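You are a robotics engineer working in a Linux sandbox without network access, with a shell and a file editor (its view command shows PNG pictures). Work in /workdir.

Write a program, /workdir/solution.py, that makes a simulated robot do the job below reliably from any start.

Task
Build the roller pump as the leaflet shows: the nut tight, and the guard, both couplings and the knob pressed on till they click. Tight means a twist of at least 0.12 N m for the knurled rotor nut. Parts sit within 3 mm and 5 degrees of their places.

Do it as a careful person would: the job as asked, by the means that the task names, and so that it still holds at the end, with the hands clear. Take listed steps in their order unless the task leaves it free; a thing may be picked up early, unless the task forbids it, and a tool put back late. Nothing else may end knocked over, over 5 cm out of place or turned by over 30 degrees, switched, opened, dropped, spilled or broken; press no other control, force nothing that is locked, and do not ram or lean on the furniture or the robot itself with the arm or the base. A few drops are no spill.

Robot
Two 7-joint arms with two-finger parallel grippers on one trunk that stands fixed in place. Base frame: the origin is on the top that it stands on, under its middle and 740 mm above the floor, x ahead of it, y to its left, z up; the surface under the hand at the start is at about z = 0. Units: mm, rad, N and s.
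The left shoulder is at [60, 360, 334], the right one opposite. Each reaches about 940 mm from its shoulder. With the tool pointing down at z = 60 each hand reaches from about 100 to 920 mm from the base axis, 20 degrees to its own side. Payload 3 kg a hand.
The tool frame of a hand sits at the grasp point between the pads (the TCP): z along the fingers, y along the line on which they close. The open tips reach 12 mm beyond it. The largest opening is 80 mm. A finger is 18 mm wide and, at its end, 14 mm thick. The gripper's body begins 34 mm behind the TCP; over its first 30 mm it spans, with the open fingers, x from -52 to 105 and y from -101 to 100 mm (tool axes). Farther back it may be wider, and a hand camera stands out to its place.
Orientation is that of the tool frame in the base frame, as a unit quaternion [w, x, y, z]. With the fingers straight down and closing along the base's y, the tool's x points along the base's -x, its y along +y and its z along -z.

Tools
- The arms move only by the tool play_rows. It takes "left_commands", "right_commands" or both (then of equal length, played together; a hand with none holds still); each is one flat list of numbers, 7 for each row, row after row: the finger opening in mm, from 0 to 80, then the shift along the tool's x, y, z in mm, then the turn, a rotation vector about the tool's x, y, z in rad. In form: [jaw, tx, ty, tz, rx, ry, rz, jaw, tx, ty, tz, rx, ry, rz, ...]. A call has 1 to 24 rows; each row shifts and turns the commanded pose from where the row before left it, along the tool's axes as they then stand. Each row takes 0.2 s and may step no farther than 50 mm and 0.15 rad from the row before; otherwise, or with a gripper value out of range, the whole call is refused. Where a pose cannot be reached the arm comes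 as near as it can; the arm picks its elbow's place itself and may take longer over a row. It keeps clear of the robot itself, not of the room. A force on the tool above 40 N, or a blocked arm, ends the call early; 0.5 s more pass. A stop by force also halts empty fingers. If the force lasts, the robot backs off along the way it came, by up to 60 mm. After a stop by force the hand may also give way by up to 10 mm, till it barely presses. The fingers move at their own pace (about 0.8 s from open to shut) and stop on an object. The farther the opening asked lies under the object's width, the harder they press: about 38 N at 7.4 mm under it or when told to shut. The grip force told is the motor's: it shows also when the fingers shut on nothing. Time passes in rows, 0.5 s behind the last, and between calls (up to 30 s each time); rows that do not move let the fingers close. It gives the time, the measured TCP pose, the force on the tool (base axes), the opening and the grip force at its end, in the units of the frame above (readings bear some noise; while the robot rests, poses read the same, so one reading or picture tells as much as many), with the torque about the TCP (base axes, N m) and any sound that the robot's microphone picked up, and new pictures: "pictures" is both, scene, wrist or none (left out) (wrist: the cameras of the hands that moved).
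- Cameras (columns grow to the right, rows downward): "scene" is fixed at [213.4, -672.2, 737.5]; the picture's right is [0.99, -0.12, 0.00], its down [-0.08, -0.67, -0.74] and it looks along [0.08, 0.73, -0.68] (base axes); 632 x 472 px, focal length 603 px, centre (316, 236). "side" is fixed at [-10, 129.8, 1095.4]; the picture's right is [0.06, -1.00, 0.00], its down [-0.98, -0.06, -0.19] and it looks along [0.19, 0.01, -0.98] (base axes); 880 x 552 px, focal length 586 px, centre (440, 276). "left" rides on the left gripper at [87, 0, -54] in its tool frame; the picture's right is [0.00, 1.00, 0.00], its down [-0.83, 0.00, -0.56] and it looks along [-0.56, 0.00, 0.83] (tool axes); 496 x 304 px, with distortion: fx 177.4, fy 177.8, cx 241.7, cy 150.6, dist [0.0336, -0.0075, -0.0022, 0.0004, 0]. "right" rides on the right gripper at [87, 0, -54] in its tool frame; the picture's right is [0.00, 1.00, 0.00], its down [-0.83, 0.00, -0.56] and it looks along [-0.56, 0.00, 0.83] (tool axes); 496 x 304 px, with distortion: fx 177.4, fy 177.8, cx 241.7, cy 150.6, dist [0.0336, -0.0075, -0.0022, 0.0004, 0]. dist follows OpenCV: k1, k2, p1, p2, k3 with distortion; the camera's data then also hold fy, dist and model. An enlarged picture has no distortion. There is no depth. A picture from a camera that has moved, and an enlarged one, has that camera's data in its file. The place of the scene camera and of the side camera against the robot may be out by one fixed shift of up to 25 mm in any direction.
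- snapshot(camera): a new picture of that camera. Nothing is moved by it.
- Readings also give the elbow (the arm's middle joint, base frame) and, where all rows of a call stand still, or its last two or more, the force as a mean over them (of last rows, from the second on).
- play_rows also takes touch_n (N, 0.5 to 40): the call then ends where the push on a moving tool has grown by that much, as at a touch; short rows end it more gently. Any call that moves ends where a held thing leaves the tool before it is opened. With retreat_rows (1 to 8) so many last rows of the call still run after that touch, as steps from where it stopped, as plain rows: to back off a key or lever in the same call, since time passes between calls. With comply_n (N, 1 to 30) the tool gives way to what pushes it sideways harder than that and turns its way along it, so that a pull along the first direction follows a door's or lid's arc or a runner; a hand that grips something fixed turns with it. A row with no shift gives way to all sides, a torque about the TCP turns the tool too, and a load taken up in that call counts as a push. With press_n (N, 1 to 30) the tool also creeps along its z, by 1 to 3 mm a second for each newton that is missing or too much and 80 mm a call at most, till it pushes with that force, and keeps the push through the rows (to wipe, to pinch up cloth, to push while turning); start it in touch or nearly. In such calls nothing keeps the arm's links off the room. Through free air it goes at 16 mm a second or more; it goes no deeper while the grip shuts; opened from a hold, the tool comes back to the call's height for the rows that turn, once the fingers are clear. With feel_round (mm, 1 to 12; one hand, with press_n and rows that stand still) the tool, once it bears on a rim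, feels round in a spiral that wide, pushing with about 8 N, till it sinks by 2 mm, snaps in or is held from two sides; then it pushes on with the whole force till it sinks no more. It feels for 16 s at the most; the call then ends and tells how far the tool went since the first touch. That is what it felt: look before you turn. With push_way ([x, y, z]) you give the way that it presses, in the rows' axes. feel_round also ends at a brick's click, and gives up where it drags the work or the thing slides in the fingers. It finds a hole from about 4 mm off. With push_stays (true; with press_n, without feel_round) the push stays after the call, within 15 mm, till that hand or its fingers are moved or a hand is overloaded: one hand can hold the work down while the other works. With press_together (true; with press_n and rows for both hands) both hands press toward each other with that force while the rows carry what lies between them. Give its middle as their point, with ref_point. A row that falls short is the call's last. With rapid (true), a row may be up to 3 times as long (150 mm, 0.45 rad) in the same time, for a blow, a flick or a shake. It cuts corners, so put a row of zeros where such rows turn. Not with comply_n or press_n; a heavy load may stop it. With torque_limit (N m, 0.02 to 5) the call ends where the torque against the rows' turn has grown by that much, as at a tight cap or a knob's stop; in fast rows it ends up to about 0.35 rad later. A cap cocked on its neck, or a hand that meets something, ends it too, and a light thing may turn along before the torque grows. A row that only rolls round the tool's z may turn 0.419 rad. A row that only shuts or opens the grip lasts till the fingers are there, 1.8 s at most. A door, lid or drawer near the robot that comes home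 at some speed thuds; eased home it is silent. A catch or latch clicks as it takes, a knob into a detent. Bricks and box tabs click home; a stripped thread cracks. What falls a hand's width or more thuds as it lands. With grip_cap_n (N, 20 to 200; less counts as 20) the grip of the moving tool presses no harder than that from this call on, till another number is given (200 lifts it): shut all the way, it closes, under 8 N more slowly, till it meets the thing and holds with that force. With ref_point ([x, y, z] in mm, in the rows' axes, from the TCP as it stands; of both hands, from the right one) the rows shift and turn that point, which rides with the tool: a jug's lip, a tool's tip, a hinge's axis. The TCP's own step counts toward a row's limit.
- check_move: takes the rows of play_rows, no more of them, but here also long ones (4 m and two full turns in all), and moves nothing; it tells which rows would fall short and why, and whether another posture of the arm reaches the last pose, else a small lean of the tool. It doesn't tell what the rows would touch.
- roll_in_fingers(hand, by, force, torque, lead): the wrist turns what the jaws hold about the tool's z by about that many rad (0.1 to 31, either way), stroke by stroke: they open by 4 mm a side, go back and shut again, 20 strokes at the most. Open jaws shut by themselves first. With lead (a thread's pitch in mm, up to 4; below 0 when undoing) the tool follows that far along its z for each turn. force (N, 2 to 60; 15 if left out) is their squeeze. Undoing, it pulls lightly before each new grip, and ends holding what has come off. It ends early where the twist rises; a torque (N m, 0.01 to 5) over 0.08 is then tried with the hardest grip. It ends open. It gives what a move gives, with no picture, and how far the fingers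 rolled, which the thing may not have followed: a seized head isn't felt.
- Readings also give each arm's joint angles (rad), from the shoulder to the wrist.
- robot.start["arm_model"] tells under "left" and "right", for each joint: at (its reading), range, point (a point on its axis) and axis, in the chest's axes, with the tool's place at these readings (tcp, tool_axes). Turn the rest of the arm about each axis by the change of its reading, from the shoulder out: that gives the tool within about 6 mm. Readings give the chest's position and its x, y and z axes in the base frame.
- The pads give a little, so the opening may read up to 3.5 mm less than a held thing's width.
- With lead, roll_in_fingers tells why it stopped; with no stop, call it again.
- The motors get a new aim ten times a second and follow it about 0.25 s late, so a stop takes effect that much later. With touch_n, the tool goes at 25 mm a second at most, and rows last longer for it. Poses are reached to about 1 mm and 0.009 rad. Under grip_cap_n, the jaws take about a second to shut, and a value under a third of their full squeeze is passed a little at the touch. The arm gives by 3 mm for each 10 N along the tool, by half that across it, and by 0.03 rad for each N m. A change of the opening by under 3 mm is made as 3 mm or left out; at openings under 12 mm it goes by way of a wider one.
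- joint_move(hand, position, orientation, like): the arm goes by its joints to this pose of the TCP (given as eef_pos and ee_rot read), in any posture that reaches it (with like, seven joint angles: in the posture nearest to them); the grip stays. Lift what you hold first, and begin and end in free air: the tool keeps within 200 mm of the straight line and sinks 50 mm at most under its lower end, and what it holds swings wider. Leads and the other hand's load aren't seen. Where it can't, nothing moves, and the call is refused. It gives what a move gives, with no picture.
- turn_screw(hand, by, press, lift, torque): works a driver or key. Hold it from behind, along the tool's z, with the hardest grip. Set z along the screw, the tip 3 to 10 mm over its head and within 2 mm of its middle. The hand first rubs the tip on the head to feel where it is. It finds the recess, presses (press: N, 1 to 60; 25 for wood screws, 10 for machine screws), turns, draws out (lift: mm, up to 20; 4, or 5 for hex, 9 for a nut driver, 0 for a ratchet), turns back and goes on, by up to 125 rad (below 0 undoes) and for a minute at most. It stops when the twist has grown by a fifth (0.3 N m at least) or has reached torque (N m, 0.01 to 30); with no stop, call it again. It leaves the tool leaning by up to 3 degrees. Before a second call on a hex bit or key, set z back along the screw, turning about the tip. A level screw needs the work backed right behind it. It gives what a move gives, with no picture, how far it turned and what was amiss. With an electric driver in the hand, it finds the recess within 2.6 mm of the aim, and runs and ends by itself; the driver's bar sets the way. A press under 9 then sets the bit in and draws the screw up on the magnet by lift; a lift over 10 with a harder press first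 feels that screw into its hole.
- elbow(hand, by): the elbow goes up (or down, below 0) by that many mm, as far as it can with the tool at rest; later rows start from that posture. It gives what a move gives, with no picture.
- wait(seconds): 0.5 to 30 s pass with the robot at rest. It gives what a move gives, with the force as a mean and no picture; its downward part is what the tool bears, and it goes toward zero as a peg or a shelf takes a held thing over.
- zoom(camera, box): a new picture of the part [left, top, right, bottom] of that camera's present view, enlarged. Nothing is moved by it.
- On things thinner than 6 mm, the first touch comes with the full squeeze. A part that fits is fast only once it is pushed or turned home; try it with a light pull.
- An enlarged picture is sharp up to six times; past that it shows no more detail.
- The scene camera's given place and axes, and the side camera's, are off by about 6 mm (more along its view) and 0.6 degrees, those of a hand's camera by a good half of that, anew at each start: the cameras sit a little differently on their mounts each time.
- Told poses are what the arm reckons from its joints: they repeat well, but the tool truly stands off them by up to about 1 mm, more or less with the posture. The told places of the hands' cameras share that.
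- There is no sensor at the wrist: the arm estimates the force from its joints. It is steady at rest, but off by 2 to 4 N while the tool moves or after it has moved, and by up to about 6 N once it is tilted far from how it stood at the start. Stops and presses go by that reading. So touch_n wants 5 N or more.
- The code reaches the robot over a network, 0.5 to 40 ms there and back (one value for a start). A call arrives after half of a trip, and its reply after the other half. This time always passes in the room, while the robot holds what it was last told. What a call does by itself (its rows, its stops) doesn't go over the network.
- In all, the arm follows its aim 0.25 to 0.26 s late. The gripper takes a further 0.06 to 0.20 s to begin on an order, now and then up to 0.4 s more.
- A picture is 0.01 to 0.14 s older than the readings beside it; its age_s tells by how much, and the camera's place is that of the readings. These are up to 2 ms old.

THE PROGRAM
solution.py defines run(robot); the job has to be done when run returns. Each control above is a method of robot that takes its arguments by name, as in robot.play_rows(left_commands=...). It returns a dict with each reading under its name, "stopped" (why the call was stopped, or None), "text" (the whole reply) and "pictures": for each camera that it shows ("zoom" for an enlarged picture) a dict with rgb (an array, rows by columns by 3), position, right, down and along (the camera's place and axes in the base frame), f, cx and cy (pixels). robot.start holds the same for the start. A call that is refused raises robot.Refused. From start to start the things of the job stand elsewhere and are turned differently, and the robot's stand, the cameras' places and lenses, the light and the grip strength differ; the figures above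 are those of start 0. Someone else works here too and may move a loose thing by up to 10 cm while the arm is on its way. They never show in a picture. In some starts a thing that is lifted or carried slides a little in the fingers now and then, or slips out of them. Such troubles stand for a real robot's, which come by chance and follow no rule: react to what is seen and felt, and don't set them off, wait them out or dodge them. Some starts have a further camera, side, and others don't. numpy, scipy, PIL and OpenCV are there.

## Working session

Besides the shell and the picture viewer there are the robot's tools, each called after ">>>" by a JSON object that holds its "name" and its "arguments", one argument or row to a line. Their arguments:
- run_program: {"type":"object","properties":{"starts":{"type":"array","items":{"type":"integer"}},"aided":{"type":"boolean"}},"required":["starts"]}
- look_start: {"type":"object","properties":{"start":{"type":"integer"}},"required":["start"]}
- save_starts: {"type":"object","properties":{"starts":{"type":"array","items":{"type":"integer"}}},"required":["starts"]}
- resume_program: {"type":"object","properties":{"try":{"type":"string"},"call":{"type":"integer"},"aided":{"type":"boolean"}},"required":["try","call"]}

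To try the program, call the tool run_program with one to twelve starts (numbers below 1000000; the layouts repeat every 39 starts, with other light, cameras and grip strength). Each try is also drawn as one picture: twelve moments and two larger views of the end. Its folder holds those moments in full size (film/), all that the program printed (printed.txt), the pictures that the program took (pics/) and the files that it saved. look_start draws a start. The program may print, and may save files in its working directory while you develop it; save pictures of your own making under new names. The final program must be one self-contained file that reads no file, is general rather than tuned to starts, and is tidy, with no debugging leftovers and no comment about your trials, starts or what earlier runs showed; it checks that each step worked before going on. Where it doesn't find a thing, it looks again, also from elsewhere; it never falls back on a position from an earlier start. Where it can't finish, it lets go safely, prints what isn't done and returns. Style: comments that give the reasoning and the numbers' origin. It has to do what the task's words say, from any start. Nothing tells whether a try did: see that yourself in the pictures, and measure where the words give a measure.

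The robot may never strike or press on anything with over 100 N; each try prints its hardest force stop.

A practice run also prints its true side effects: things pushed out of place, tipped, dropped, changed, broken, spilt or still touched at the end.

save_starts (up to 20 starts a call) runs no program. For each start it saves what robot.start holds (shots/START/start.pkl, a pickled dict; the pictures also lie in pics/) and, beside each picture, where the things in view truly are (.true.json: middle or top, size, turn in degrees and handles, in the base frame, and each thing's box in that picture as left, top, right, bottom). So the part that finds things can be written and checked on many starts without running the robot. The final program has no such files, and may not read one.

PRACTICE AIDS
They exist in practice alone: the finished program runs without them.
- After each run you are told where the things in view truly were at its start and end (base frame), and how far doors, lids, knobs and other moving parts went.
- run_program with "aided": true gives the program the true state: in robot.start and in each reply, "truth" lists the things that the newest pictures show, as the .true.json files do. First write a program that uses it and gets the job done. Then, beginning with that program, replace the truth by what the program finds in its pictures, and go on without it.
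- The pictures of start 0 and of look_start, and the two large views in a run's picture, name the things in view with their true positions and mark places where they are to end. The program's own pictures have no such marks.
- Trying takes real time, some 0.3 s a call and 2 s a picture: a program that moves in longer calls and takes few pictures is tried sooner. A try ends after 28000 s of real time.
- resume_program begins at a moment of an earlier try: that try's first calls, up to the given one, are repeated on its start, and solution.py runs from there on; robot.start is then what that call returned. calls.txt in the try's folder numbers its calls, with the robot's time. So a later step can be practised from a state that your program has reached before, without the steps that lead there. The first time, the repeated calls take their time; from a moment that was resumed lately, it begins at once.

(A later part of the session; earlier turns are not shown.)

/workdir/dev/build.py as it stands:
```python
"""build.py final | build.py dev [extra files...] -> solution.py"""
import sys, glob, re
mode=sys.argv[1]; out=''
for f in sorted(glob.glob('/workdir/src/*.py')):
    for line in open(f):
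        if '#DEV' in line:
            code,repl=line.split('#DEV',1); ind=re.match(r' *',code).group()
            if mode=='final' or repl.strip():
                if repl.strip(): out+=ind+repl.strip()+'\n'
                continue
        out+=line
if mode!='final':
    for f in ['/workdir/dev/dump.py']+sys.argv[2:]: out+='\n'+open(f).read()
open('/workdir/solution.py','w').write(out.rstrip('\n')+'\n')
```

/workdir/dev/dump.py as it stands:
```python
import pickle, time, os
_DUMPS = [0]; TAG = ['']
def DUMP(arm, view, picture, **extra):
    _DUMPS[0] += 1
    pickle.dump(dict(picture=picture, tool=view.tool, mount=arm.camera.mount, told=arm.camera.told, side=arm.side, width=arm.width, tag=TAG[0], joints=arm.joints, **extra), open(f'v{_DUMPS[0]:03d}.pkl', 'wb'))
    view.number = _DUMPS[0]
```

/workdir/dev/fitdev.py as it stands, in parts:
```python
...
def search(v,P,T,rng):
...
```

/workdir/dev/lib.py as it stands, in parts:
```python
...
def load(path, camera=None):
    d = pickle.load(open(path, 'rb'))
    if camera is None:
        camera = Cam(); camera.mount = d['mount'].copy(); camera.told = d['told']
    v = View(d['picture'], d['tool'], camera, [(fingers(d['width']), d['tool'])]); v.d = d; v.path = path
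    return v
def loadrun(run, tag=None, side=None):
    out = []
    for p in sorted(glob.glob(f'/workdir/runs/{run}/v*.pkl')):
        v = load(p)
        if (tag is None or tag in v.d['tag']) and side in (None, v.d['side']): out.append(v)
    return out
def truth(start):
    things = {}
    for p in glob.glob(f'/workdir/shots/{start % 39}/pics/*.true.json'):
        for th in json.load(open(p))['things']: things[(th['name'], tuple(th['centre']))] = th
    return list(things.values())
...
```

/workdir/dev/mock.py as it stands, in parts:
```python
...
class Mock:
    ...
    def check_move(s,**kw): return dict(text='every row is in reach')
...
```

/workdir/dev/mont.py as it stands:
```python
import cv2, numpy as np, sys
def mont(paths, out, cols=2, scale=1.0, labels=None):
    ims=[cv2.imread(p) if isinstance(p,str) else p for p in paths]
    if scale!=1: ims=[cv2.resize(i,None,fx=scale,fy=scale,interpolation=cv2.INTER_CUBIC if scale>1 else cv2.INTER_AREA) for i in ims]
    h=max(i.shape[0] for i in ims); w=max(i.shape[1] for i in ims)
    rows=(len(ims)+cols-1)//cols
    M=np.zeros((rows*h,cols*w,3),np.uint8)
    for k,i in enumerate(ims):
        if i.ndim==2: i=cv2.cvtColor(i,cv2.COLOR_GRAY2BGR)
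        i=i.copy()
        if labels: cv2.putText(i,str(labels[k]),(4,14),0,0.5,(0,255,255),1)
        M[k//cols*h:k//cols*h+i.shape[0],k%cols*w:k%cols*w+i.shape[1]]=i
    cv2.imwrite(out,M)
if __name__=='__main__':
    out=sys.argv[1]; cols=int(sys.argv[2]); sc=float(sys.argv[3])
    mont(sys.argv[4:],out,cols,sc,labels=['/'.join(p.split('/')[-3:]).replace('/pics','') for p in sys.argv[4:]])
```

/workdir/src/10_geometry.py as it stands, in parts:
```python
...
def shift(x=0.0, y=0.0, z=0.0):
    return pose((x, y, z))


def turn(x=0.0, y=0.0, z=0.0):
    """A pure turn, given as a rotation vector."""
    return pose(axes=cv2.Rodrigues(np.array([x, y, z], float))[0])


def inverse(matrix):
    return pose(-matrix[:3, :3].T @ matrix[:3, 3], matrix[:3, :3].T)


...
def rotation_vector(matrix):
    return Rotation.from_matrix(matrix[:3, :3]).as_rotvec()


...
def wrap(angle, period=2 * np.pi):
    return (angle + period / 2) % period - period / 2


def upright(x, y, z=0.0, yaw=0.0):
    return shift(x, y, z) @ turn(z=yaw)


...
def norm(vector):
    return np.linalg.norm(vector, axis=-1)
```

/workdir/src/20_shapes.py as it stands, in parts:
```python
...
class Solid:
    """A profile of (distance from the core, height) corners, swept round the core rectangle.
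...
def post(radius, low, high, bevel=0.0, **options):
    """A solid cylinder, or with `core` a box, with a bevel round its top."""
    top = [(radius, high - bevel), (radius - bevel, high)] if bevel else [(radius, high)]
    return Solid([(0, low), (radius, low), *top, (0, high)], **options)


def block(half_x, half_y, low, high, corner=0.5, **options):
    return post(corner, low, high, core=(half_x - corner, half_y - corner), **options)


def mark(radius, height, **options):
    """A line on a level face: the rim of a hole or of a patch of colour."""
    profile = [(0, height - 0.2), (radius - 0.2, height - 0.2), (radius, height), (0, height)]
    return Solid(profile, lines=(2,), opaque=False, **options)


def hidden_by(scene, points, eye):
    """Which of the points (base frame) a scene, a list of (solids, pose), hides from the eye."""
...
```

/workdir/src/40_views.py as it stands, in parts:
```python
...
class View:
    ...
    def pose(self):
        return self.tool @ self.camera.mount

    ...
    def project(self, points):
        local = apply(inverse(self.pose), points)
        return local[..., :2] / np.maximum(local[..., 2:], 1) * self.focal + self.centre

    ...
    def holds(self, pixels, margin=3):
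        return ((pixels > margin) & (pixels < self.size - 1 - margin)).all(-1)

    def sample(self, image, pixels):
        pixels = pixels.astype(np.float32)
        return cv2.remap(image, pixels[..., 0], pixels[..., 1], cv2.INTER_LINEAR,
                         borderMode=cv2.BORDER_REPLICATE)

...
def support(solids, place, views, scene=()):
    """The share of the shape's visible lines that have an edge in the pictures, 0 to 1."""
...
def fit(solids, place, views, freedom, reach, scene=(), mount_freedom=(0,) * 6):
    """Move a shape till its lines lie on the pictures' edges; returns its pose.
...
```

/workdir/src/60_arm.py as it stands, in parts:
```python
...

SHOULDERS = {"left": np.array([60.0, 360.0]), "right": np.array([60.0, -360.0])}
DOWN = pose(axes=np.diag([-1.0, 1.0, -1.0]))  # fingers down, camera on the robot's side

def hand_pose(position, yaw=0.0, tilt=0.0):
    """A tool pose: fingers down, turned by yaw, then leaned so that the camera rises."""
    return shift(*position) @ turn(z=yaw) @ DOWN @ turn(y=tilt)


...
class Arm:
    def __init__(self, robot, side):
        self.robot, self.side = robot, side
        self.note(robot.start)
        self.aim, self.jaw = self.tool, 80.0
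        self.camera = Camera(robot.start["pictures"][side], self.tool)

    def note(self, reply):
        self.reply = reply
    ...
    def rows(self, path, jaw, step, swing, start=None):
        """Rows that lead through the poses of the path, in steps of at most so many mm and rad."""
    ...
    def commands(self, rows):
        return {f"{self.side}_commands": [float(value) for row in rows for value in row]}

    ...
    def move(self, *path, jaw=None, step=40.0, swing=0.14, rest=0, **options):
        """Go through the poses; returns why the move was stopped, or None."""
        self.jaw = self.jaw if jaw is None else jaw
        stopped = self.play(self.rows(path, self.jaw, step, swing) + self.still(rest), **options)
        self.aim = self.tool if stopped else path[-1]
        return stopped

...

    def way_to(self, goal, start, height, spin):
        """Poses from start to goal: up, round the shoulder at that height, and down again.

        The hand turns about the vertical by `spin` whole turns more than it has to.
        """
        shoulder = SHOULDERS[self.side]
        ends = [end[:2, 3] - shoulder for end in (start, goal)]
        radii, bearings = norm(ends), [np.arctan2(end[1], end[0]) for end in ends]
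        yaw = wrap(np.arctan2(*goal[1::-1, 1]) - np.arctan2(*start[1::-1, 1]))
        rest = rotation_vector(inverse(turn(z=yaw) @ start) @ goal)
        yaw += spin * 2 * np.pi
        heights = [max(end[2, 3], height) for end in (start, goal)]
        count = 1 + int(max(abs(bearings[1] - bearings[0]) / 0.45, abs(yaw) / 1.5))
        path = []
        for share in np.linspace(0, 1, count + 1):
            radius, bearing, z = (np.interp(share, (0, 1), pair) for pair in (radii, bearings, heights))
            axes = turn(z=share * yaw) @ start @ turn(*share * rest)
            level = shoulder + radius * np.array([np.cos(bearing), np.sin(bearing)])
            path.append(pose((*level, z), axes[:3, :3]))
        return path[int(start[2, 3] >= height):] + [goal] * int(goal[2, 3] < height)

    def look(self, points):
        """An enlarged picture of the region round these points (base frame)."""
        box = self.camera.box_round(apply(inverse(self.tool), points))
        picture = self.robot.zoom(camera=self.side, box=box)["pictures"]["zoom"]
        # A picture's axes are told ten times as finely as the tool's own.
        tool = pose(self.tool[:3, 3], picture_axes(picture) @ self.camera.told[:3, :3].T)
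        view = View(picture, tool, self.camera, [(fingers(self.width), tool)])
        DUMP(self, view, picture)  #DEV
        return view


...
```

View /workdir/view/a.png

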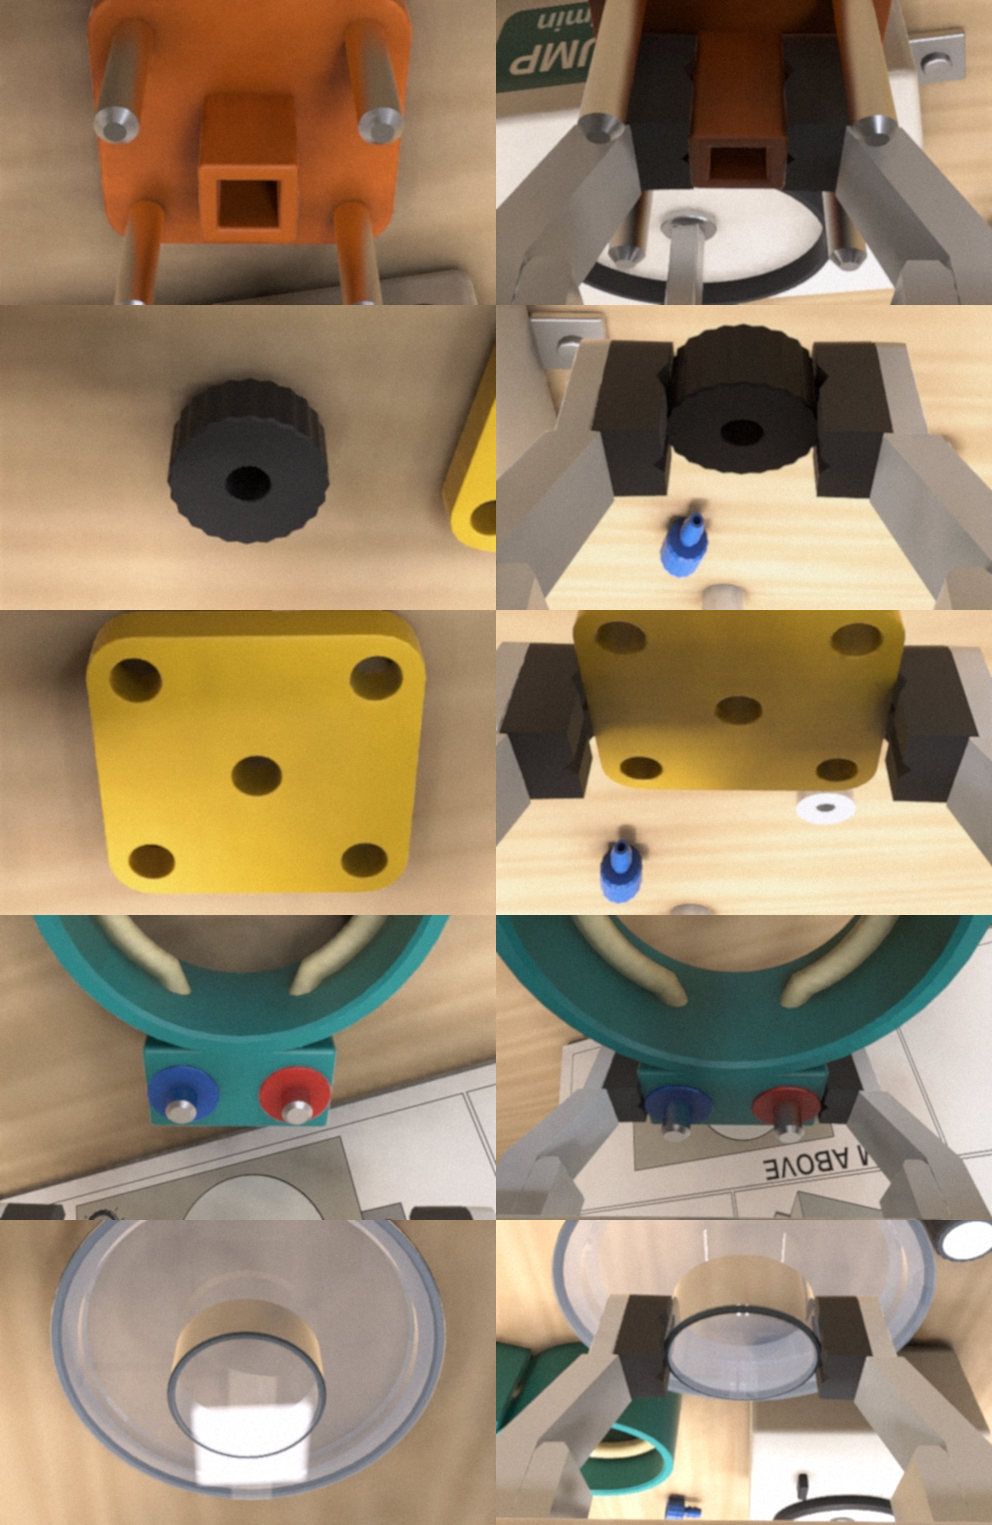

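```bash
cd /workdir && cat > src/30_parts.py <<'E'

# ---------------------------------------------------------------------------------------------
# The pump. Sizes are the parts' own, in mm; each frame lies in the middle of the part's foot.
# ---------------------------------------------------------------------------------------------

PINS = [(17, 17), (-17, 17), (-17, -17), (17, -17)]
PORTS = {"inlet coupling": (61.5, -15.5), "outlet coupling": (61.5, 15.5)}
KNOB_SHAFT = (93.0, -38.0)
DECK = 46.0  # height of the base's top; the base's frame lies on it, x towards the lugs

RING = Solid([(38.4, 0), (42, 0), (42, 4.4), (41.4, 5), (39, 5), (38.4, 4.4)])
LUGS = [block(7.8, 2.3, 0, 6, corner=1, at=(62, side * 29.05)) for side in (-1, 1)]
SHAFT = [block(3.9, 3.9, 0, 25), post(3, 25, 48.2, bevel=1.2)]
BOX = block(85, 55, -DECK, 0, corner=3, at=(27, 0), drawn=False)
BASE = [RING, *LUGS, *SHAFT, BOX]

ROTOR = [block(24, 24, 0, 7, corner=7, lines=(2,)), block(7, 7, 7, 25.7, lines=(2,)),
         *(post(2.9, 7, 32, bevel=1.2, at=pin) for pin in PINS)]
ROLLER = [post(10, 0, 18, lines=(2,)), mark(4.0, 18)]
PLATE = [block(24, 24, 0, 8, corner=7, lines=(2,)), *(mark(3.4, 8, at=at) for at in [(0, 0), *PINS])]
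NUT = [Solid([(0, 0), (7, 0), (7, 4), (12.1, 4), (12.1, 14), (0, 14)], lines=(4,)), mark(3.35, 14)]
CASSETTE = [Solid([(42.7, 0), (47.8, 0), (47.8, 39.5), (42.7, 39.5)], lines=(2, 3)),
            block(13.9, 26, 0, 39.5, corner=1, at=(60.1, 0), lines=(2,)),
            *(mark(10, 40.5, at=port) for port in PORTS.values()),
            *(post(4, 40.5, 49, bevel=1, at=port) for port in PORTS.values())]
GUARD = [post(48, 0, 8, drawn=False, opaque=False), post(18, 8, 24, drawn=False, opaque=False),
         mark(48, 8), mark(18, 24)]
KNOB = [post(13.2, 0, 17, bevel=1.4), mark(10.6, 17)]
COUPLING = [post(8.4, 0, 14, lines=(2,)), post(3.6, 14, 29, lines=(2,))]
E
cat > dev/colstat.py <<'E'
exec(open('/workdir/dev/lib.py').read())
M={'pump rotor':ROTOR,'nylon roller':ROLLER,'rotor plate':PLATE,'knurled rotor nut':NUT,'hose cassette':CASSETTE,'rotor guard':GUARD,'speed knob':KNOB,'inlet coupling':COUPLING,'outlet coupling':COUPLING,'thumb nut':[post(12,0,18,lines=(2,))]}
def tpose(t):
    x,y,_=t['centre']; yaw=np.radians(t['yaw'])
    if 'coupling' in t['name']: return upright(x,y,8.4,yaw)@turn(y=np.pi/2)@shift(z=-14.5)
    if 'cassette' in t['name']: return upright(x,y,0,yaw)@shift(x=-13)
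    return upright(x,y,0,yaw)
def feats(v):
    g=np.log(cv2.GaussianBlur(v.rgb.astype(np.float32),(0,0),0.8)+8)
    f=np.dstack([g[...,1],g[...,0]-g[...,1],g[...,2]-g[...,1]])
    return f
if __name__=='__main__':
  out={}
  for run in sorted(glob.glob('/workdir/runs/012_*')):
    s=int(run.split('start')[1])
    for v in loadrun(os.path.basename(run),'survey'):
        f=feats(v)
        gx,gy=np.meshgrid(np.arange(60,480,8),np.arange(-520,500,8)); px=v.project(np.stack([gx.ravel(),gy.ravel(),0*gx.ravel()],1)); px=px[v.holds(px)]
        W=v.sample(f,px[None])[0]; w=np.median(W,0)
        out.setdefault('woodabs',[]).append(w)
        for t in truth(s):
            if t['name'] not in M: continue
            P=tpose(t); S=M[t['name']]
            if not v.holds(v.project(P[:3,3]),35): continue
            lying='coupling' in t['name']
            P=fit(S,P,[v],(0,6,6,0.1,0,0) if lying else (6,6,0,0,0,0.05),8); sup=support(S,P,[v])
            c=P[:3,3]; gx,gy=np.meshgrid(np.arange(-80,80,1.5),np.arange(-80,80,1.5)); G=np.stack([gx.ravel()+c[0],gy.ravel()+c[1],0*gx.ravel()-0.5],1)
            S2=S if 'guard' not in t['name'] else [post(46,0,8)]
            m=hidden_by([(S2,P)],G,v.eye); px=v.project(G[m]); px=px[v.holds(px)]
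            F=v.sample(f,px[None])[0]
            ring=(norm(G[:,:2]-c[:2])>max(x.radius+x.core.max() for x in S)+14); px=v.project(G[ring]); px=px[v.holds(px)]; wl=np.median(v.sample(f,px[None])[0],0)
            out.setdefault(t['name'],[]).append((np.percentile(F-w,[20,50,80],axis=0),sup,s,v.path,wl-w,F-w))
  pickle.dump(out,open('/tmp/colstat.pkl','wb'))
  print('wood',np.percentile(out['woodabs'],[0,10,50,90,100],axis=0))
  for k,L in out.items():
    if k=='woodabs': continue
    A=np.array([l[0][1] for l in L]); sup=np.array([l[1] for l in L])
    print(k,len(L),'sup',np.percentile(sup,[0,10,50]),' l',np.percentile(A[:,0],[0,5,50,95,100]),' u',np.percentile(A[:,1],[0,5,50,95,100]),' v',np.percentile(A[:,2],[0,5,50,95,100]))
  A=np.array([l[4] for k,L in out.items() if k!='woodabs' for l in L]); print('local wood',np.percentile(A,[0,2,50,98,100],axis=0).T)
E
time python3 dev/colstat.py
```

```text
wood [[ 4.77  0.06 -0.37]
 [ 4.84  0.13 -0.34]
 [ 5.04  0.21 -0.3 ]
 [ 5.21  0.24 -0.22]
 [ 5.29  0.25 -0.18]]
pump rotor 18 sup [0.46 0.66 0.93]  l [-0.56 -0.55 -0.45 -0.37 -0.35]  u [0.35 0.36 0.44 0.49 0.5 ]  v [-0.59 -0.58 -0.35 -0.18 -0.17]
nylon roller 63 sup [0.44 0.5  0.67]  l [-0.27 -0.19  0.17  0.32  0.41]  u [-0.2  -0.18 -0.11 -0.01 -0.01]  v [0.04 0.04 0.16 0.2  0.22]
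hose cassette 19 sup [0.47 0.48 0.86]  l [-0.66 -0.65 -0.4  -0.24 -0.07]  u [-0.67 -0.65 -0.49 -0.38 -0.22]  v [0.08 0.08 0.13 0.17 0.18]
knurled rotor nut 17 sup [0.41 0.86 0.97]  l [-1.16 -1.05 -0.82 -0.69 -0.62]  u [-0.13 -0.13 -0.1  -0.08 -0.07]  v [0.15 0.17 0.22 0.25 0.26]
inlet coupling 16 sup [0.62 0.66 0.83]  l [-0.69 -0.63 -0.51 -0.4  -0.38]  u [-0.57 -0.56 -0.47 -0.42 -0.42]  v [0.67 0.67 0.71 0.75 0.76]
outlet coupling 11 sup [0.76 0.83 0.96]  l [-0.99 -0.98 -0.85 -0.69 -0.67]  u [0.6  0.62 0.73 0.87 0.89]  v [0.02 0.03 0.06 0.09 0.09]
speed knob 15 sup [0.64 0.78 0.97]  l [-0.52 -0.45 -0.11  0.4   0.46]  u [-0.19 -0.19 -0.13 -0.06 -0.03]  v [0.11 0.16 0.21 0.26 0.29]
rotor guard 13 sup [0.86 0.9  1.  ]  l [-0.25 -0.23 -0.13 -0.03 -0.02]  u [-0.05 -0.05 -0.04 -0.03 -0.03]  v [0.08 0.08 0.11 0.15 0.16]
rotor plate 16 sup [0.54 0.91 0.99]  l [0.09 0.11 0.17 0.2  0.21]  u [-0.07 -0.06  0.03  0.05  0.05]  v [-0.97 -0.83 -0.57 -0.45 -0.4 ]
thumb nut 6 sup [0.75 0.76 0.81]  l [-0.33 -0.26 -0.02  0.33  0.35]  u [-0.16 -0.16  0.08  0.11  0.12]  v [-0.69 -0.69 -0.64  0.11  0.17]
local wood [[-0.21 -0.16 -0.    0.09  0.15]
 [-0.02 -0.01  0.    0.01  0.03]
 [-0.03 -0.03 -0.    0.02  0.03]]
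real	0m5.203s
user	0m5.217s
sys	0m0.202s
```

```bash
cd /workdir && python3 - <<'E'
import pickle, numpy as np, cv2
o=pickle.load(open('/tmp/colstat.pkl','rb'))
col={'pump rotor':(0,128,255),'nylon roller':(200,0,200),'rotor plate':(0,200,200),'knurled rotor nut':(0,0,0),'hose cassette':(128,128,0),'rotor guard':(0,200,0),'speed knob':(120,120,120),'inlet coupling':(255,0,0),'outlet coupling':(0,0,255)}
A=np.full((560,1000,3),255,np.uint8); rng=np.random.default_rng(0)
for t in np.arange(-1.5,1.1,0.25):
    cv2.line(A,(int(250+t*220),0),(int(250+t*220),560),(220,220,220)) if abs(t)<1.1 else None; cv2.line(A,(0,int(280-t*250)),(1000,int(280-t*250)),(220,220,220) if t else (100,100,100)); cv2.line(A,(int(850+t*200),0),(int(850+t*200),560),(220,220,220) if t else (100,100,100))
cv2.line(A,(250,0),(250,560),(100,100,100))
for k,c in col.items():
    F=np.vstack([l[5] for l in o[k]]); F=F[rng.choice(len(F),1500)]
    for l,u,v in F:
        cv2.circle(A,(int(250+u*220),int(280-v*250)),1,c,-1); cv2.circle(A,(int(850+l*200),int(280-v*250)),1,c,-1)
cv2.imwrite('view/a.png',A)
E
```

```text
(no output)
```

View /workdir/view/a.png

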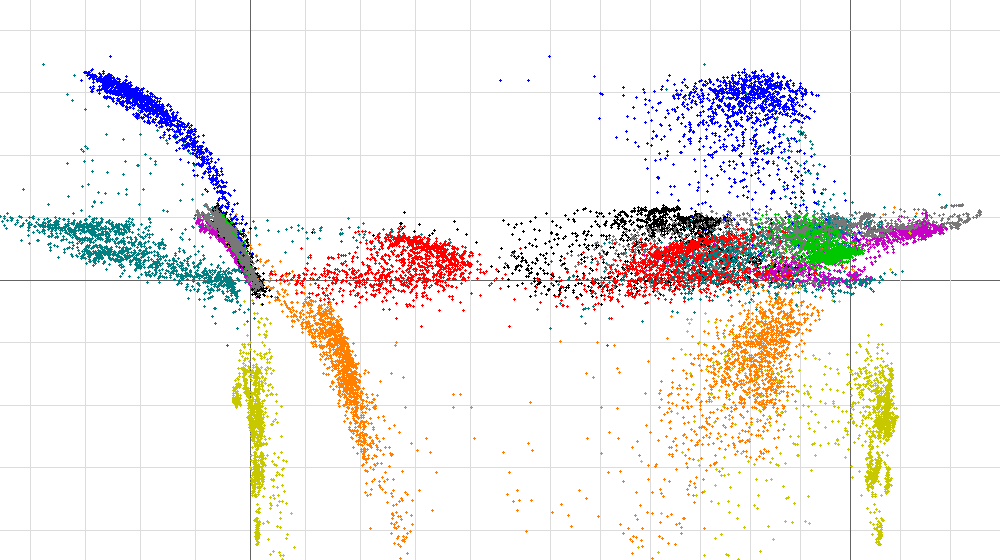

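```bash
cd /workdir && python3 - <<'E'
import pickle, numpy as np
st=pickle.load(open('shots/0/start.pkl','rb'))
for s in ('left','right'):
    m=st['arm_model'][s]
    print(s, {k:v for k,v in m.items() if k!='joints'} if isinstance(m,dict) else None)
    for j in (m['joints'] if 'joints' in m else []): print('  ',j)
for n in range(0,39,4):
    st=pickle.load(open(f'shots/{n}/start.pkl','rb'))
    print(n, st['left_eef_pos'], st['left_joint angles'], st['right_eef_pos'], st['right_joint angles'], st['chest position'])
E
```

```text
left {'at': [-0.09774, -0.58975, -0.02025, 2.52846, -0.01571, 1.20375, -0.11188], 'range': [[-2.86234, 2.86234], [-1.72788, 1.72788], [-2.86234, 2.86234], [0.10472, 3.03687], [-2.86234, 2.86234], [-0.57596, 3.12414], [-3.64774, 2.07694]], 'point': [[60.0, 360.0, 0.0], [60.0, 360.0, 0.0], [-114.9, 342.9, 262.7], [-46.8, 351.2, 308.5], [338.7, 394.8, 247.3], [338.7, 394.8, 247.3], [426.0, 404.8, 140.2]], 'axis': [[0.0, 0.0, -1.0], [-0.0975, 0.9952, 0.0], [0.5535, 0.0542, -0.8311], [-0.1142, 0.9934, -0.0112], [-0.9274, -0.1026, 0.3598], [-0.1086, 0.9941, 0.0035], [0.0015, -0.0033, 1.0]], 'slides': [False, False, False, False, False, False, False], 'tcp': [425.8, 405.1, 40.2], 'tool_axes': [[-1.0, 0.003, 0.0015], [0.003, 1.0, 0.0033], [-0.0015, 0.0033, -1.0]]}
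right {'at': [0.60022, 0.06999, 0.09233, 2.12791, -0.00803, 0.94422, 0.69656], 'range': [[-2.86234, 2.86234], [-1.72788, 1.72788], [-2.86234, 2.86234], [0.10472, 3.03687], [-2.86234, 2.86234], [-0.57596, 3.12414], [-3.64774, 2.07694]], 'point': [[60.0, -360.0, 0.0], [60.0, -360.0, 0.0], [78.2, -347.5, 315.3], [141.6, -295.0, 309.5], [417.6, -64.8, 151.1], [417.6, -64.8, 151.1], [485.1, -8.3, 44.1]], 'axis': [[0.0, 0.0, 1.0], [-0.5648, 0.8253, 0.0], [0.0577, 0.0395, 0.9976], [-0.6382, 0.7698, 0.0064], [0.6211, 0.5198, -0.5865], [-0.6418, 0.7668, -0.0001], [-0.0001, -0.0002, -1.0]], 'slides': [False, False, False, False, False, False, False], 'tcp': [485.1, -8.4, -55.9], 'tool_axes': [[-1.0, -0.0004, 0.0001], [-0.0004, 1.0, -0.0002], [-0.0001, -0.0002, -1.0]]}
0 [425.7, 405.3, 374.1] [-0.098, -0.59, -0.021, 2.529, -0.016, 1.204, -0.112] [485.2, -8.1, 278.0] [0.6, 0.07, 0.093, 2.128, -0.009, 0.944, 0.696] [0.1, 0.2, 334.1]
4 [527.4, 443.3, 353.4] [-0.168, -0.234, -0.007, 2.274, -0.002, 1.101, -0.175] [542.0, -75.2, 295.8] [0.449, 0.072, 0.086, 2.077, -0.007, 0.991, 0.539] [-0.2, 0.1, 334.2]
8 [583.8, 117.6, 372.1] [0.344, 0.063, 0.093, 1.887, -0.007, 1.192, 0.438] [458.0, -426.3, 366.0] [-0.157, -0.469, -0.007, 2.457, -0.003, 1.154, -0.162] [-0.0, -0.1, 334.0]
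12 [645.8, 254.9, 303.0] [0.101, 0.168, 0.079, 1.932, -0.016, 1.044, 0.188] [634.2, -177.9, 286.5] [0.222, 0.206, 0.091, 1.923, -0.023, 1.014, 0.321] [0.1, -0.0, 333.9]
16 [463.2, 389.7, 350.8] [-0.07, -0.454, -0.003, 2.484, -0.002, 1.112, -0.07] [591.5, -27.6, 311.8] [0.475, 0.255, 0.093, 1.785, -0.028, 1.105, 0.569] [0.1, -0.2, 334.0]
20 [440.6, 507.7, 326.0] [-0.37, -0.417, 0.0, 2.519, 0.0, 1.04, -0.368] [621.9, 42.1, 288.0] [0.546, 0.48, 0.093, 1.511, -0.044, 1.152, 0.648] [-0.0, 0.1, 333.9]
24 [544.1, 131.3, 282.8] [0.332, 0.019, 0.11, 2.18, -0.003, 0.942, 0.443] [535.9, -310.0, 303.5] [0.023, -0.173, 0.08, 2.344, 0.017, 0.97, 0.091] [0.1, -0.0, 334.1]
28 [479.5, 289.5, 284.9] [0.108, -0.309, 0.058, 2.534, 0.023, 0.916, 0.15] [599.8, -139.2, 358.1] [0.304, 0.089, 0.087, 1.89, -0.009, 1.162, 0.394] [-0.0, 0.0, 334.2]
32 [589.3, 347.2, 372.0] [0.037, -0.084, -0.012, 2.063, -0.002, 1.162, 0.028] [614.6, -181.4, 357.9] [0.223, 0.087, 0.091, 1.892, -0.009, 1.162, 0.316] [-0.1, -0.2, 334.1]
36 [643.7, 254.7, 297.0] [0.101, 0.168, 0.08, 1.948, -0.016, 1.028, 0.19] [529.9, -200.9, 286.2] [0.243, -0.099, 0.084, 2.311, 0.01, 0.93, 0.318] [-0.1, -0.1, 334.2]
```

```bash
cd /workdir && python3 - <<'E'
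import re
p='src/60_arm.py'; s=open(p).read()
a=s.index('    def way_to('); b=s.index('    def look(')
s=s[:a]+'''    def polar(self, tool):
        """A tool pose's distance and bearing from the shoulder, and the wrist's turn in it."""
        level = tool[:2, 3] - self.shoulder
        bearing = np.arctan2(level[1], level[0])
        yaw = np.arctan2(-tool[0, 1], tool[1, 1])
        return norm(level), bearing, self.wrist_middle + wrap(bearing - yaw - self.wrist_middle)

    def way_to(self, goal, height, start=None):
        """Poses that lead to the goal: up, round the shoulder at that height, and down again.

        The hand turns the way that keeps the wrist within its range.
        """
        start = self.aim if start is None else start
        ends = np.array([[*self.polar(end), max(end[2, 3], height)] for end in (start, goal)])
        _, sweep, twist, _ = ends[1] - ends[0]
        yaw = sweep - twist
        rest = rotation_vector(inverse(turn(z=yaw) @ start) @ goal)
        path = []
        for share in np.linspace(0, 1, 2 + int(max(abs(sweep) / 0.45, abs(yaw) / 1.5))):
            radius, bearing, _, z = ends[0] + share * (ends[1] - ends[0])
            axes = turn(z=share * yaw) @ start @ turn(*share * rest)
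            level = self.shoulder + radius * np.array([np.cos(bearing), np.sin(bearing)])
            path.append(pose((*level, z), axes[:3, :3]))
        return path[int(start[2, 3] >= height):] + [goal] * int(goal[2, 3] < height)

'''+s[b:]
s=s.replace('''        self.robot, self.side = robot, side
''','''        self.robot, self.side = robot, side
        model = robot.start["arm_model"][side]
        self.shoulder = np.array(model["point"][0][:2])
        # The last joint reads bearing minus yaw, or, in the mirrored arm, the opposite.
        self.wrist_middle = -np.sign(model["axis"][6][2]) * np.mean(model["range"][6])
''')
s=s.replace('SHOULDERS = {"left": np.array([60.0, 360.0]), "right": np.array([60.0, -360.0])}\n','')
open(p,'w').write(s)
E
cat > dev/x_reach.py <<'E'
def run(robot):
    arms = {s: Arm(robot, s) for s in ('left', 'right')}
    park = {s: hand_pose((357, g * 657, 420), g * 0.785) for s, g in (('left', 1), ('right', -1))}
    for s, a in arms.items(): a.move(*a.way_to(park[s], 400))
    out = open('reach.txt', 'w')
    spots = [(11,256),(40,-229),(26,207),(54,-105),(65,-158),(76,162),(85,48),(93,-37),(71,144),(95,121),(107,2),(115,-119),(193,341),(191,371),(189,416),(247,-335),(175,-456),(202,-531),(210,-314),(202,-272),(225,383),(160,0),(190,170),(190,-170),(348,477),(503,-507)]
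    for s, g in (('left', 1), ('right', -1)):
        a = arms[s]
        a.move(*a.way_to(hand_pose((400, g * 150, 200)), 300))
        print(s, a.joints, a.reply.get(s + " joints allow a turn about the tool's z of"), file=out)
        for x, y in spots:
            line = ''
            for yaw in np.arange(12) * np.pi / 6:
                goal = hand_pose((x, y, 15), yaw)
                t = robot.check_move(**a.commands(a.rows(a.way_to(goal, 130), 40, 1000, 3)))['text']
                line += '#' if 'fall short' not in t else '.' if 'no clear posture' in t or 'no posture' in t else 'o'
                print(s, x, y, round(np.degrees(yaw)), t, file=open('texts.txt', 'a'))
            print(s, x, y, line, file=out, flush=True)
        a.move(*a.way_to(park[s], 400))
E
python3 dev/build.py dev dev/x_reach.py && python3 dev/mock.py
```

```text
mock ok 6
```

>>> {"name": "run_program", "arguments": {
  "starts": [15]
}}

```text
start 15: the program ran to its end; ended at 29 s after 630 calls; force stops 0; side effects: none; picture: runs/013_start15/film.png
truly, at the start (base frame, mm): pump rotor middle [300.0, 117.0, 16.0], turned 140.0 degrees; nylon roller middle [355.0, 237.0, 9.0], turned 93.0 degrees; nylon roller middle [421.0, 161.0, 9.0], turned -67.0 degrees; nylon roller middle [354.0, 40.0, 9.0], turned 39.0 degrees; nylon roller middle [245.0, 393.0, 9.0], turned -9.0 degrees; rotor plate middle [152.0, 240.0, 4.0], turned -9.0 degrees; hose cassette middle [380.0, -57.0, 25.0], turned -96.0 degrees; knurled rotor nut middle [226.0, 149.0, 7.0], turned 72.0 degrees; rotor guard middle [289.0, -368.0, 12.0], turned -52.0 degrees; inlet coupling middle [232.0, -198.0, 9.0], turned -178.0 degrees; outlet coupling middle [107.0, 2.0, 9.0], turned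 121.0 degrees; pump leaflet middle [569.0, -50.0, 133.0], turned -90.0 degrees
truly, at the end (base frame, mm): pump rotor middle [300.0, 117.0, 16.0], turned 140.0 degrees; nylon roller middle [355.0, 237.0, 9.0], turned 93.0 degrees; nylon roller middle [421.0, 161.0, 9.0], turned -67.0 degrees; nylon roller middle [354.0, 40.0, 9.0], turned 39.0 degrees; nylon roller middle [245.0, 393.0, 9.0], turned -9.0 degrees; rotor plate middle [152.0, 240.0, 4.0], turned -9.0 degrees; hose cassette middle [380.0, -57.0, 25.0], turned -96.0 degrees; knurled rotor nut middle [226.0, 149.0, 7.0], turned 72.0 degrees; rotor guard middle [289.0, -368.0, 12.0], turned -52.0 degrees; inlet coupling middle [232.0, -198.0, 9.0], turned -178.0 degrees; outlet coupling middle [107.0, 2.0, 9.0], turned 121.0 degrees; speed knob middle [68.0, -205.0, 9.0], turned -161.0 degrees; meter cover middle [355.0, 750.0, 23.0], turned -90.0 degrees; meter leaflet middle [568.0, 750.0, 133.0], turned -90.0 degrees; battery pack middle [320.0, 590.0, 11.0], turned -85.0 degrees; reading knob middle [385.0, 540.0, 9.0], turned 90.0 degrees
```

```bash
cd /workdir/runs/013_start15 && python3 - <<'E'
L=[l.rstrip() for l in open('reach.txt')]
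n=len(L)//2
print(L[0]);print(L[n])
for a,b in zip(L[1:n],L[n+1:]): print(f'{a[5:]:26s}',b.split()[-1])
import re,collections
c=collections.Counter(); ex={}
for l in open('texts.txt'):
    t=l.split(' ',4)[4]; k=re.sub(r'-?\d+(\.\d+)?','N',t); k=re.sub(r'(N, )+','',k); k=k.replace('left','S').replace('right','S'); k=re.sub(r'\[.*?\]','[]',k); c[k]+=1; ex[k]=l
for k,v in c.most_common(14): print(v,ex[k][:420].rstrip())
E
```

```text
left [0.241, -0.232, 0.33, 2.702, 0.12, 0.667, 0.468] [4.363, -2.269]
right [0.225, -0.236, 0.347, 2.704, 0.129, 0.66, 0.456] [2.269, -4.363]
11 256 ............        ............
40 -229 ............       ............
26 207 ...o........        ..oo........
54 -105 ..#####.#...       o.ooooo.oo.o
65 -158 .o#.########       .oo.oo.ooooo
76 162 .ooooo.oo.oo        .#####.##.##
85 48 #.o...###...         o.o...ooo...
93 -37 ....ooo...o.        ....###...o.
71 144 oooooooooooo        ###########o
95 121 oooooooooooo        ###########o
107 2 .#...###...#         .#...###...#
115 -119 ############      oooooooooooo
193 341 ............       ............
191 371 ............       ............
189 416 ............       ............
247 -335 ..o..oooo..o      ..o..oooo..o
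175 -456 ............      ............
202 -531 ............      oooooooooooo
210 -314 ............      ............
202 -272 ......###...      ......ooo...
225 383 ......oo....       .....ooo....
160 0 ############         ############
190 170 oooooooooooo       ############
190 -170 ############      oooooooooooo
348 477 ############       ............
503 -507 ............      ############
150 right 503 -507 330 every row is in reach
107 right 190 -170 330 right hand would fall short: row 1, 2 (row 1: joint 4 at its end (1 is at the shoulder); short by 43.0 mm and 0.105 rad; another posture of the arm reaches the last pose)
97 right 225 383 300 right hand would fall short: row 4, 5 (row 4: the arm would meet the other arm; short by 50.0 mm and 0.401 rad; no clear posture reaches the last pose from here)
61 right 175 -456 270 right hand would fall short: row 2, 3, 4 (row 2: the arm would meet the robot's body; short by 66.0 mm and 0.262 rad; no clear posture reaches the last pose from here; it does with the tool turned by [0.192, 0.192, 0.0] rad about the base axes)
49 right 348 477 300 right hand would fall short: row 2, 3 (row 2: joint 7 at its end (1 is at the shoulder); short by 102.0 mm and 0.157 rad; no clear posture reaches the last pose from here)
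48 right 175 -456 330 right hand would fall short: row 2, 3, 4 (row 2: the arm would meet the robot's body; short by 66.0 mm and 0.07 rad; no clear posture reaches the last pose from here)
33 right 202 -272 330 right hand would fall short: row 1, 2 (row 1: joint 4 at its end (1 is at the shoulder); short by 94.0 mm and 0.209 rad; no clear posture reaches the last pose from here; it does with the tool turned by [-0.454, 0.262, 0.0] rad about the base axes)
26 right 348 477 330 right hand would fall short: row 2, 3 (row 2: the arm is stretched; short by 102.0 mm and 0.07 rad; no clear posture reaches the last pose from here)
24 right 225 383 330 right hand would fall short: row 2, 3 (row 2: the arm would meet the other arm; short by 80.0 mm and 0.07 rad; no clear posture reaches the last pose from here; it does with the tool turned by [0.262, 0.454, 0.0] rad about the base axes)
18 right 247 -335 330 right hand would fall short: row 1, 2 (row 1: the arm would meet the robot's body; short by 91.0 mm and 0.192 rad; another posture of the arm reaches the last pose)
11 right 225 383 210 right hand would fall short: row 3, 4 (row 3: the arm would meet the other arm; short by 74.0 mm and 0.419 rad; another posture of the arm reaches the last pose)
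```

```bash
cd /workdir/runs/013_start15 && python3 - <<'E'
import re
def short(l):
    p=l.split(' ',4); t=p[4]
    if 'every' in t: return p[3]+':ok'
    why=re.search(r'row \d+: (.*?);',t).group(1).replace('the arm would meet ','').replace(' at its end (1 is at the shoulder)','').replace("the robot's ",'').replace('the ','').replace('joint ','j')
    tail='OTHER' if 'another posture' in t else ''
    m=re.search(r'turned by \[(.*?), (.*?), ',t)
    if m: tail+=f'({float(m.group(1)):.2f},{float(m.group(2)):.2f})'
    return f'{p[3]}:{why}{tail}'
L=[l for l in open('texts.txt')]
for key in ['left 11 256','right 11 256','left 40 -229','right 40 -229','left 193 341','right 193 341','left 189 416','right 189 416','right 175 -456','left 210 -314','right 210 -314','left 247 -335','right 247 -335']:
    print(key,' '.join(short(l) for l in L if l.startswith(key+' ')))
E
```

```text
left 11 256 0:j2, 4 30:j2, 4 60:j2, 4 90:j2, 4 120:j2, 4 150:j2, 4 180:j2, 4 210:j2, 4 240:j2, 4 270:j2, 4 300:j2, 4 330:j2, 4
right 11 256 0:other arm 30:other arm 60:other arm 90:other arm 120:other arm 150:other arm 180:other arm 210:other arm 240:other arm 270:other arm 300:other arm 330:other arm
left 40 -229 0:other arm 30:other arm 60:other arm 90:other arm 120:other arm 150:other arm 180:other arm 210:other arm 240:other arm 270:other arm(-0.37,-0.37) 300:other arm(-0.51,0.14) 330:other arm
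right 40 -229 0:j2, 4 30:j2, 4 60:j2, 4 90:j2, 4 120:j2, 4 150:j2, 4 180:j2, 4 210:j2, 4 240:j2, 4(-0.45,0.26) 270:j2, 4(-0.52,0.00) 300:j2, 4(-0.51,0.14) 330:j2, 4
left 193 341 0:j4 30:j4 60:j4 90:j4 120:body 150:body(-0.14,0.51) 180:body(0.00,0.52) 210:body(-0.26,0.45) 240:body 270:j4 300:j4 330:j4
right 193 341 0:other arm 30:other arm 60:other arm 90:other arm 120:other arm 150:other arm(0.26,0.45) 180:other arm(0.00,0.52) 210:other arm(0.14,0.51) 240:other arm 270:other arm 300:other arm 330:other arm
left 189 416 0:body 30:body 60:body(-0.14,0.51) 90:body 120:body 150:body 180:body(-0.19,0.19) 210:body(-0.12,0.23) 240:body(-0.23,0.14) 270:body 300:body 330:body
right 189 416 0:other arm 30:other arm 60:other arm 90:other arm 120:other arm 150:other arm 180:other arm 210:other arm 240:other arm 270:other arm 300:other arm 330:other arm
right 175 -456 0:body(0.19,0.19) 30:body 60:body 90:body(0.19,0.19) 120:body(-0.14,0.23) 150:body(0.23,-0.12) 180:body(-0.19,0.19) 210:body 240:body 270:body(0.19,0.19) 300:body 330:body
left 210 -314 0:other arm 30:other arm 60:other arm(-0.45,0.26) 90:other arm 120:other arm 150:other arm(-0.07,0.24) 180:other arm(-0.26,0.00) 210:other arm(0.23,0.12) 240:other arm(-0.23,0.14) 270:other arm 300:other arm 330:other arm(-0.07,0.24)
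right 210 -314 0:j4 30:j2, 4 60:j2, 4(-0.07,0.24) 90:j4 120:j2, 4 150:j2, 4(-0.07,0.24) 180:j2, 4(-0.26,0.00) 210:j2, 4(0.23,0.14) 240:j2, 4(-0.23,0.12) 270:j4 300:j2, 4 330:j4(-0.07,0.24)
left 247 -335 0:other arm(-0.37,0.37) 30:other arm(-0.12,0.23) 60:other armOTHER 90:other arm(-0.37,0.37) 120:other arm(-0.12,0.23) 150:other armOTHER 180:other armOTHER 210:other armOTHER 240:other armOTHER 270:other arm(-0.37,0.37) 300:other arm(-0.12,0.23) 330:other armOTHER
right 247 -335 0:body(-0.37,0.37) 30:body(-0.14,0.23) 60:j4OTHER 90:body(-0.37,0.37) 120:body(-0.14,0.23) 150:j4OTHER 180:bodyOTHER 210:bodyOTHER 240:bodyOTHER 270:body(0.00,0.26) 300:j4(-0.14,0.23) 330:bodyOTHER
```

View /workdir/runs/013_start15/film.png

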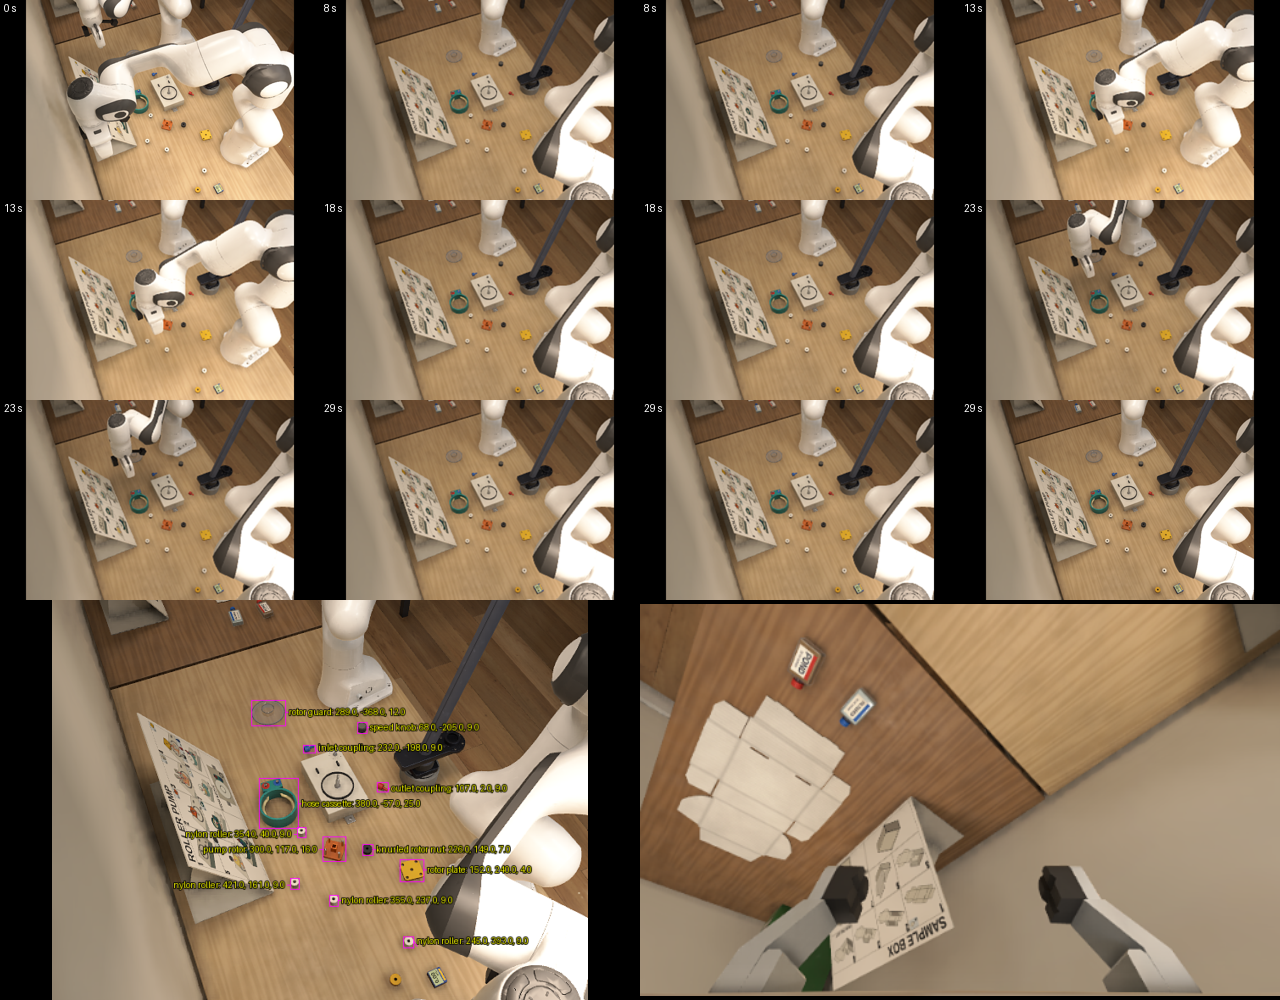

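```bash
cd /workdir && cat > dev/x_reach.py <<'E'
def run(robot):
    arms = {s: Arm(robot, s) for s in ('left', 'right')}
    park = {s: hand_pose((210, g * 760, 420), g * 1.2) for s, g in (('left', 1), ('right', -1))}
    for s, a in arms.items(): a.move(*a.way_to(park[s], 400))
    out = open('reach.txt', 'w')
    spots = [(11,256),(26,207),(40,-229),(68,-205),(193,341),(189,416),(247,-335),(175,-456),(202,-531),(210,-314),(225,383),(152,240)]
    for s, g in (('left', 1), ('right', -1)):
        a = arms[s]
        a.move(*a.way_to(hand_pose((400, g * 200, 200)), 300))
        for x, y in spots:
            line = ''
            b = np.arctan2(y - 360 * np.sign(y), x - 60)
            for tilt in (-0.45, 0.45, 0.85):
              for d in np.radians([-80, -40, 0, 40, 80]):
                goal = hand_pose((x, y, 15), b + d + np.pi * (tilt < 0), tilt)
                t = robot.check_move(**a.commands(a.rows(a.way_to(goal, 100), 40, 1000, 3)))['text']
                line += '#' if 'fall short' not in t else '.' if 'no clear posture' in t or 'no posture' in t else 'o'
                print(s, x, y, f'{tilt}/{np.degrees(d):.0f}', t, file=open('texts.txt', 'a'))
              line += ' '
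            print(s, x, y, line, file=out, flush=True)
        a.move(*a.way_to(park[s], 400))
E
python3 dev/build.py dev dev/x_reach.py && python3 dev/mock.py
```

```text
mock ok 7
```

>>> {"name": "run_program", "arguments": {
  "starts": [15]
}}

```text
start 15: the program ran to its end; ended at 33 s after 366 calls; force stops 0; side effects: none; picture: runs/014_start15/film.png
truly, at the start (base frame, mm): pump rotor middle [300.0, 117.0, 16.0], turned 140.0 degrees; nylon roller middle [355.0, 237.0, 9.0], turned 93.0 degrees; nylon roller middle [421.0, 161.0, 9.0], turned -67.0 degrees; nylon roller middle [354.0, 40.0, 9.0], turned 39.0 degrees; nylon roller middle [245.0, 393.0, 9.0], turned -9.0 degrees; rotor plate middle [152.0, 240.0, 4.0], turned -9.0 degrees; hose cassette middle [380.0, -57.0, 25.0], turned -96.0 degrees; knurled rotor nut middle [226.0, 149.0, 7.0], turned 72.0 degrees; rotor guard middle [289.0, -368.0, 12.0], turned -52.0 degrees; inlet coupling middle [232.0, -198.0, 9.0], turned -178.0 degrees; outlet coupling middle [107.0, 2.0, 9.0], turned 121.0 degrees; pump leaflet middle [569.0, -50.0, 133.0], turned -90.0 degrees
truly, at the end (base frame, mm): pump rotor middle [300.0, 117.0, 16.0], turned 140.0 degrees; nylon roller middle [355.0, 237.0, 9.0], turned 93.0 degrees; nylon roller middle [421.0, 161.0, 9.0], turned -67.0 degrees; nylon roller middle [354.0, 40.0, 9.0], turned 39.0 degrees; nylon roller middle [245.0, 393.0, 9.0], turned -9.0 degrees; rotor plate middle [152.0, 240.0, 4.0], turned -9.0 degrees; hose cassette middle [380.0, -57.0, 25.0], turned -96.0 degrees; knurled rotor nut middle [226.0, 149.0, 7.0], turned 72.0 degrees; rotor guard middle [289.0, -368.0, 12.0], turned -52.0 degrees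; inlet coupling middle [232.0, -198.0, 9.0], turned -178.0 degrees; outlet coupling middle [107.0, 2.0, 9.0], turned 121.0 degrees; speed knob middle [68.0, -205.0, 9.0], turned -161.0 degrees; meter chassis middle [225.0, 750.0, 32.0], turned -90.0 degrees; filtered sample flask middle [240.0, -805.0, 9.0], turned -95.0 degrees; pond sample flask middle [140.0, -805.0, 9.0], turned -86.0 degrees; meter cover middle [355.0, 750.0, 23.0], turned -90.0 degrees
```

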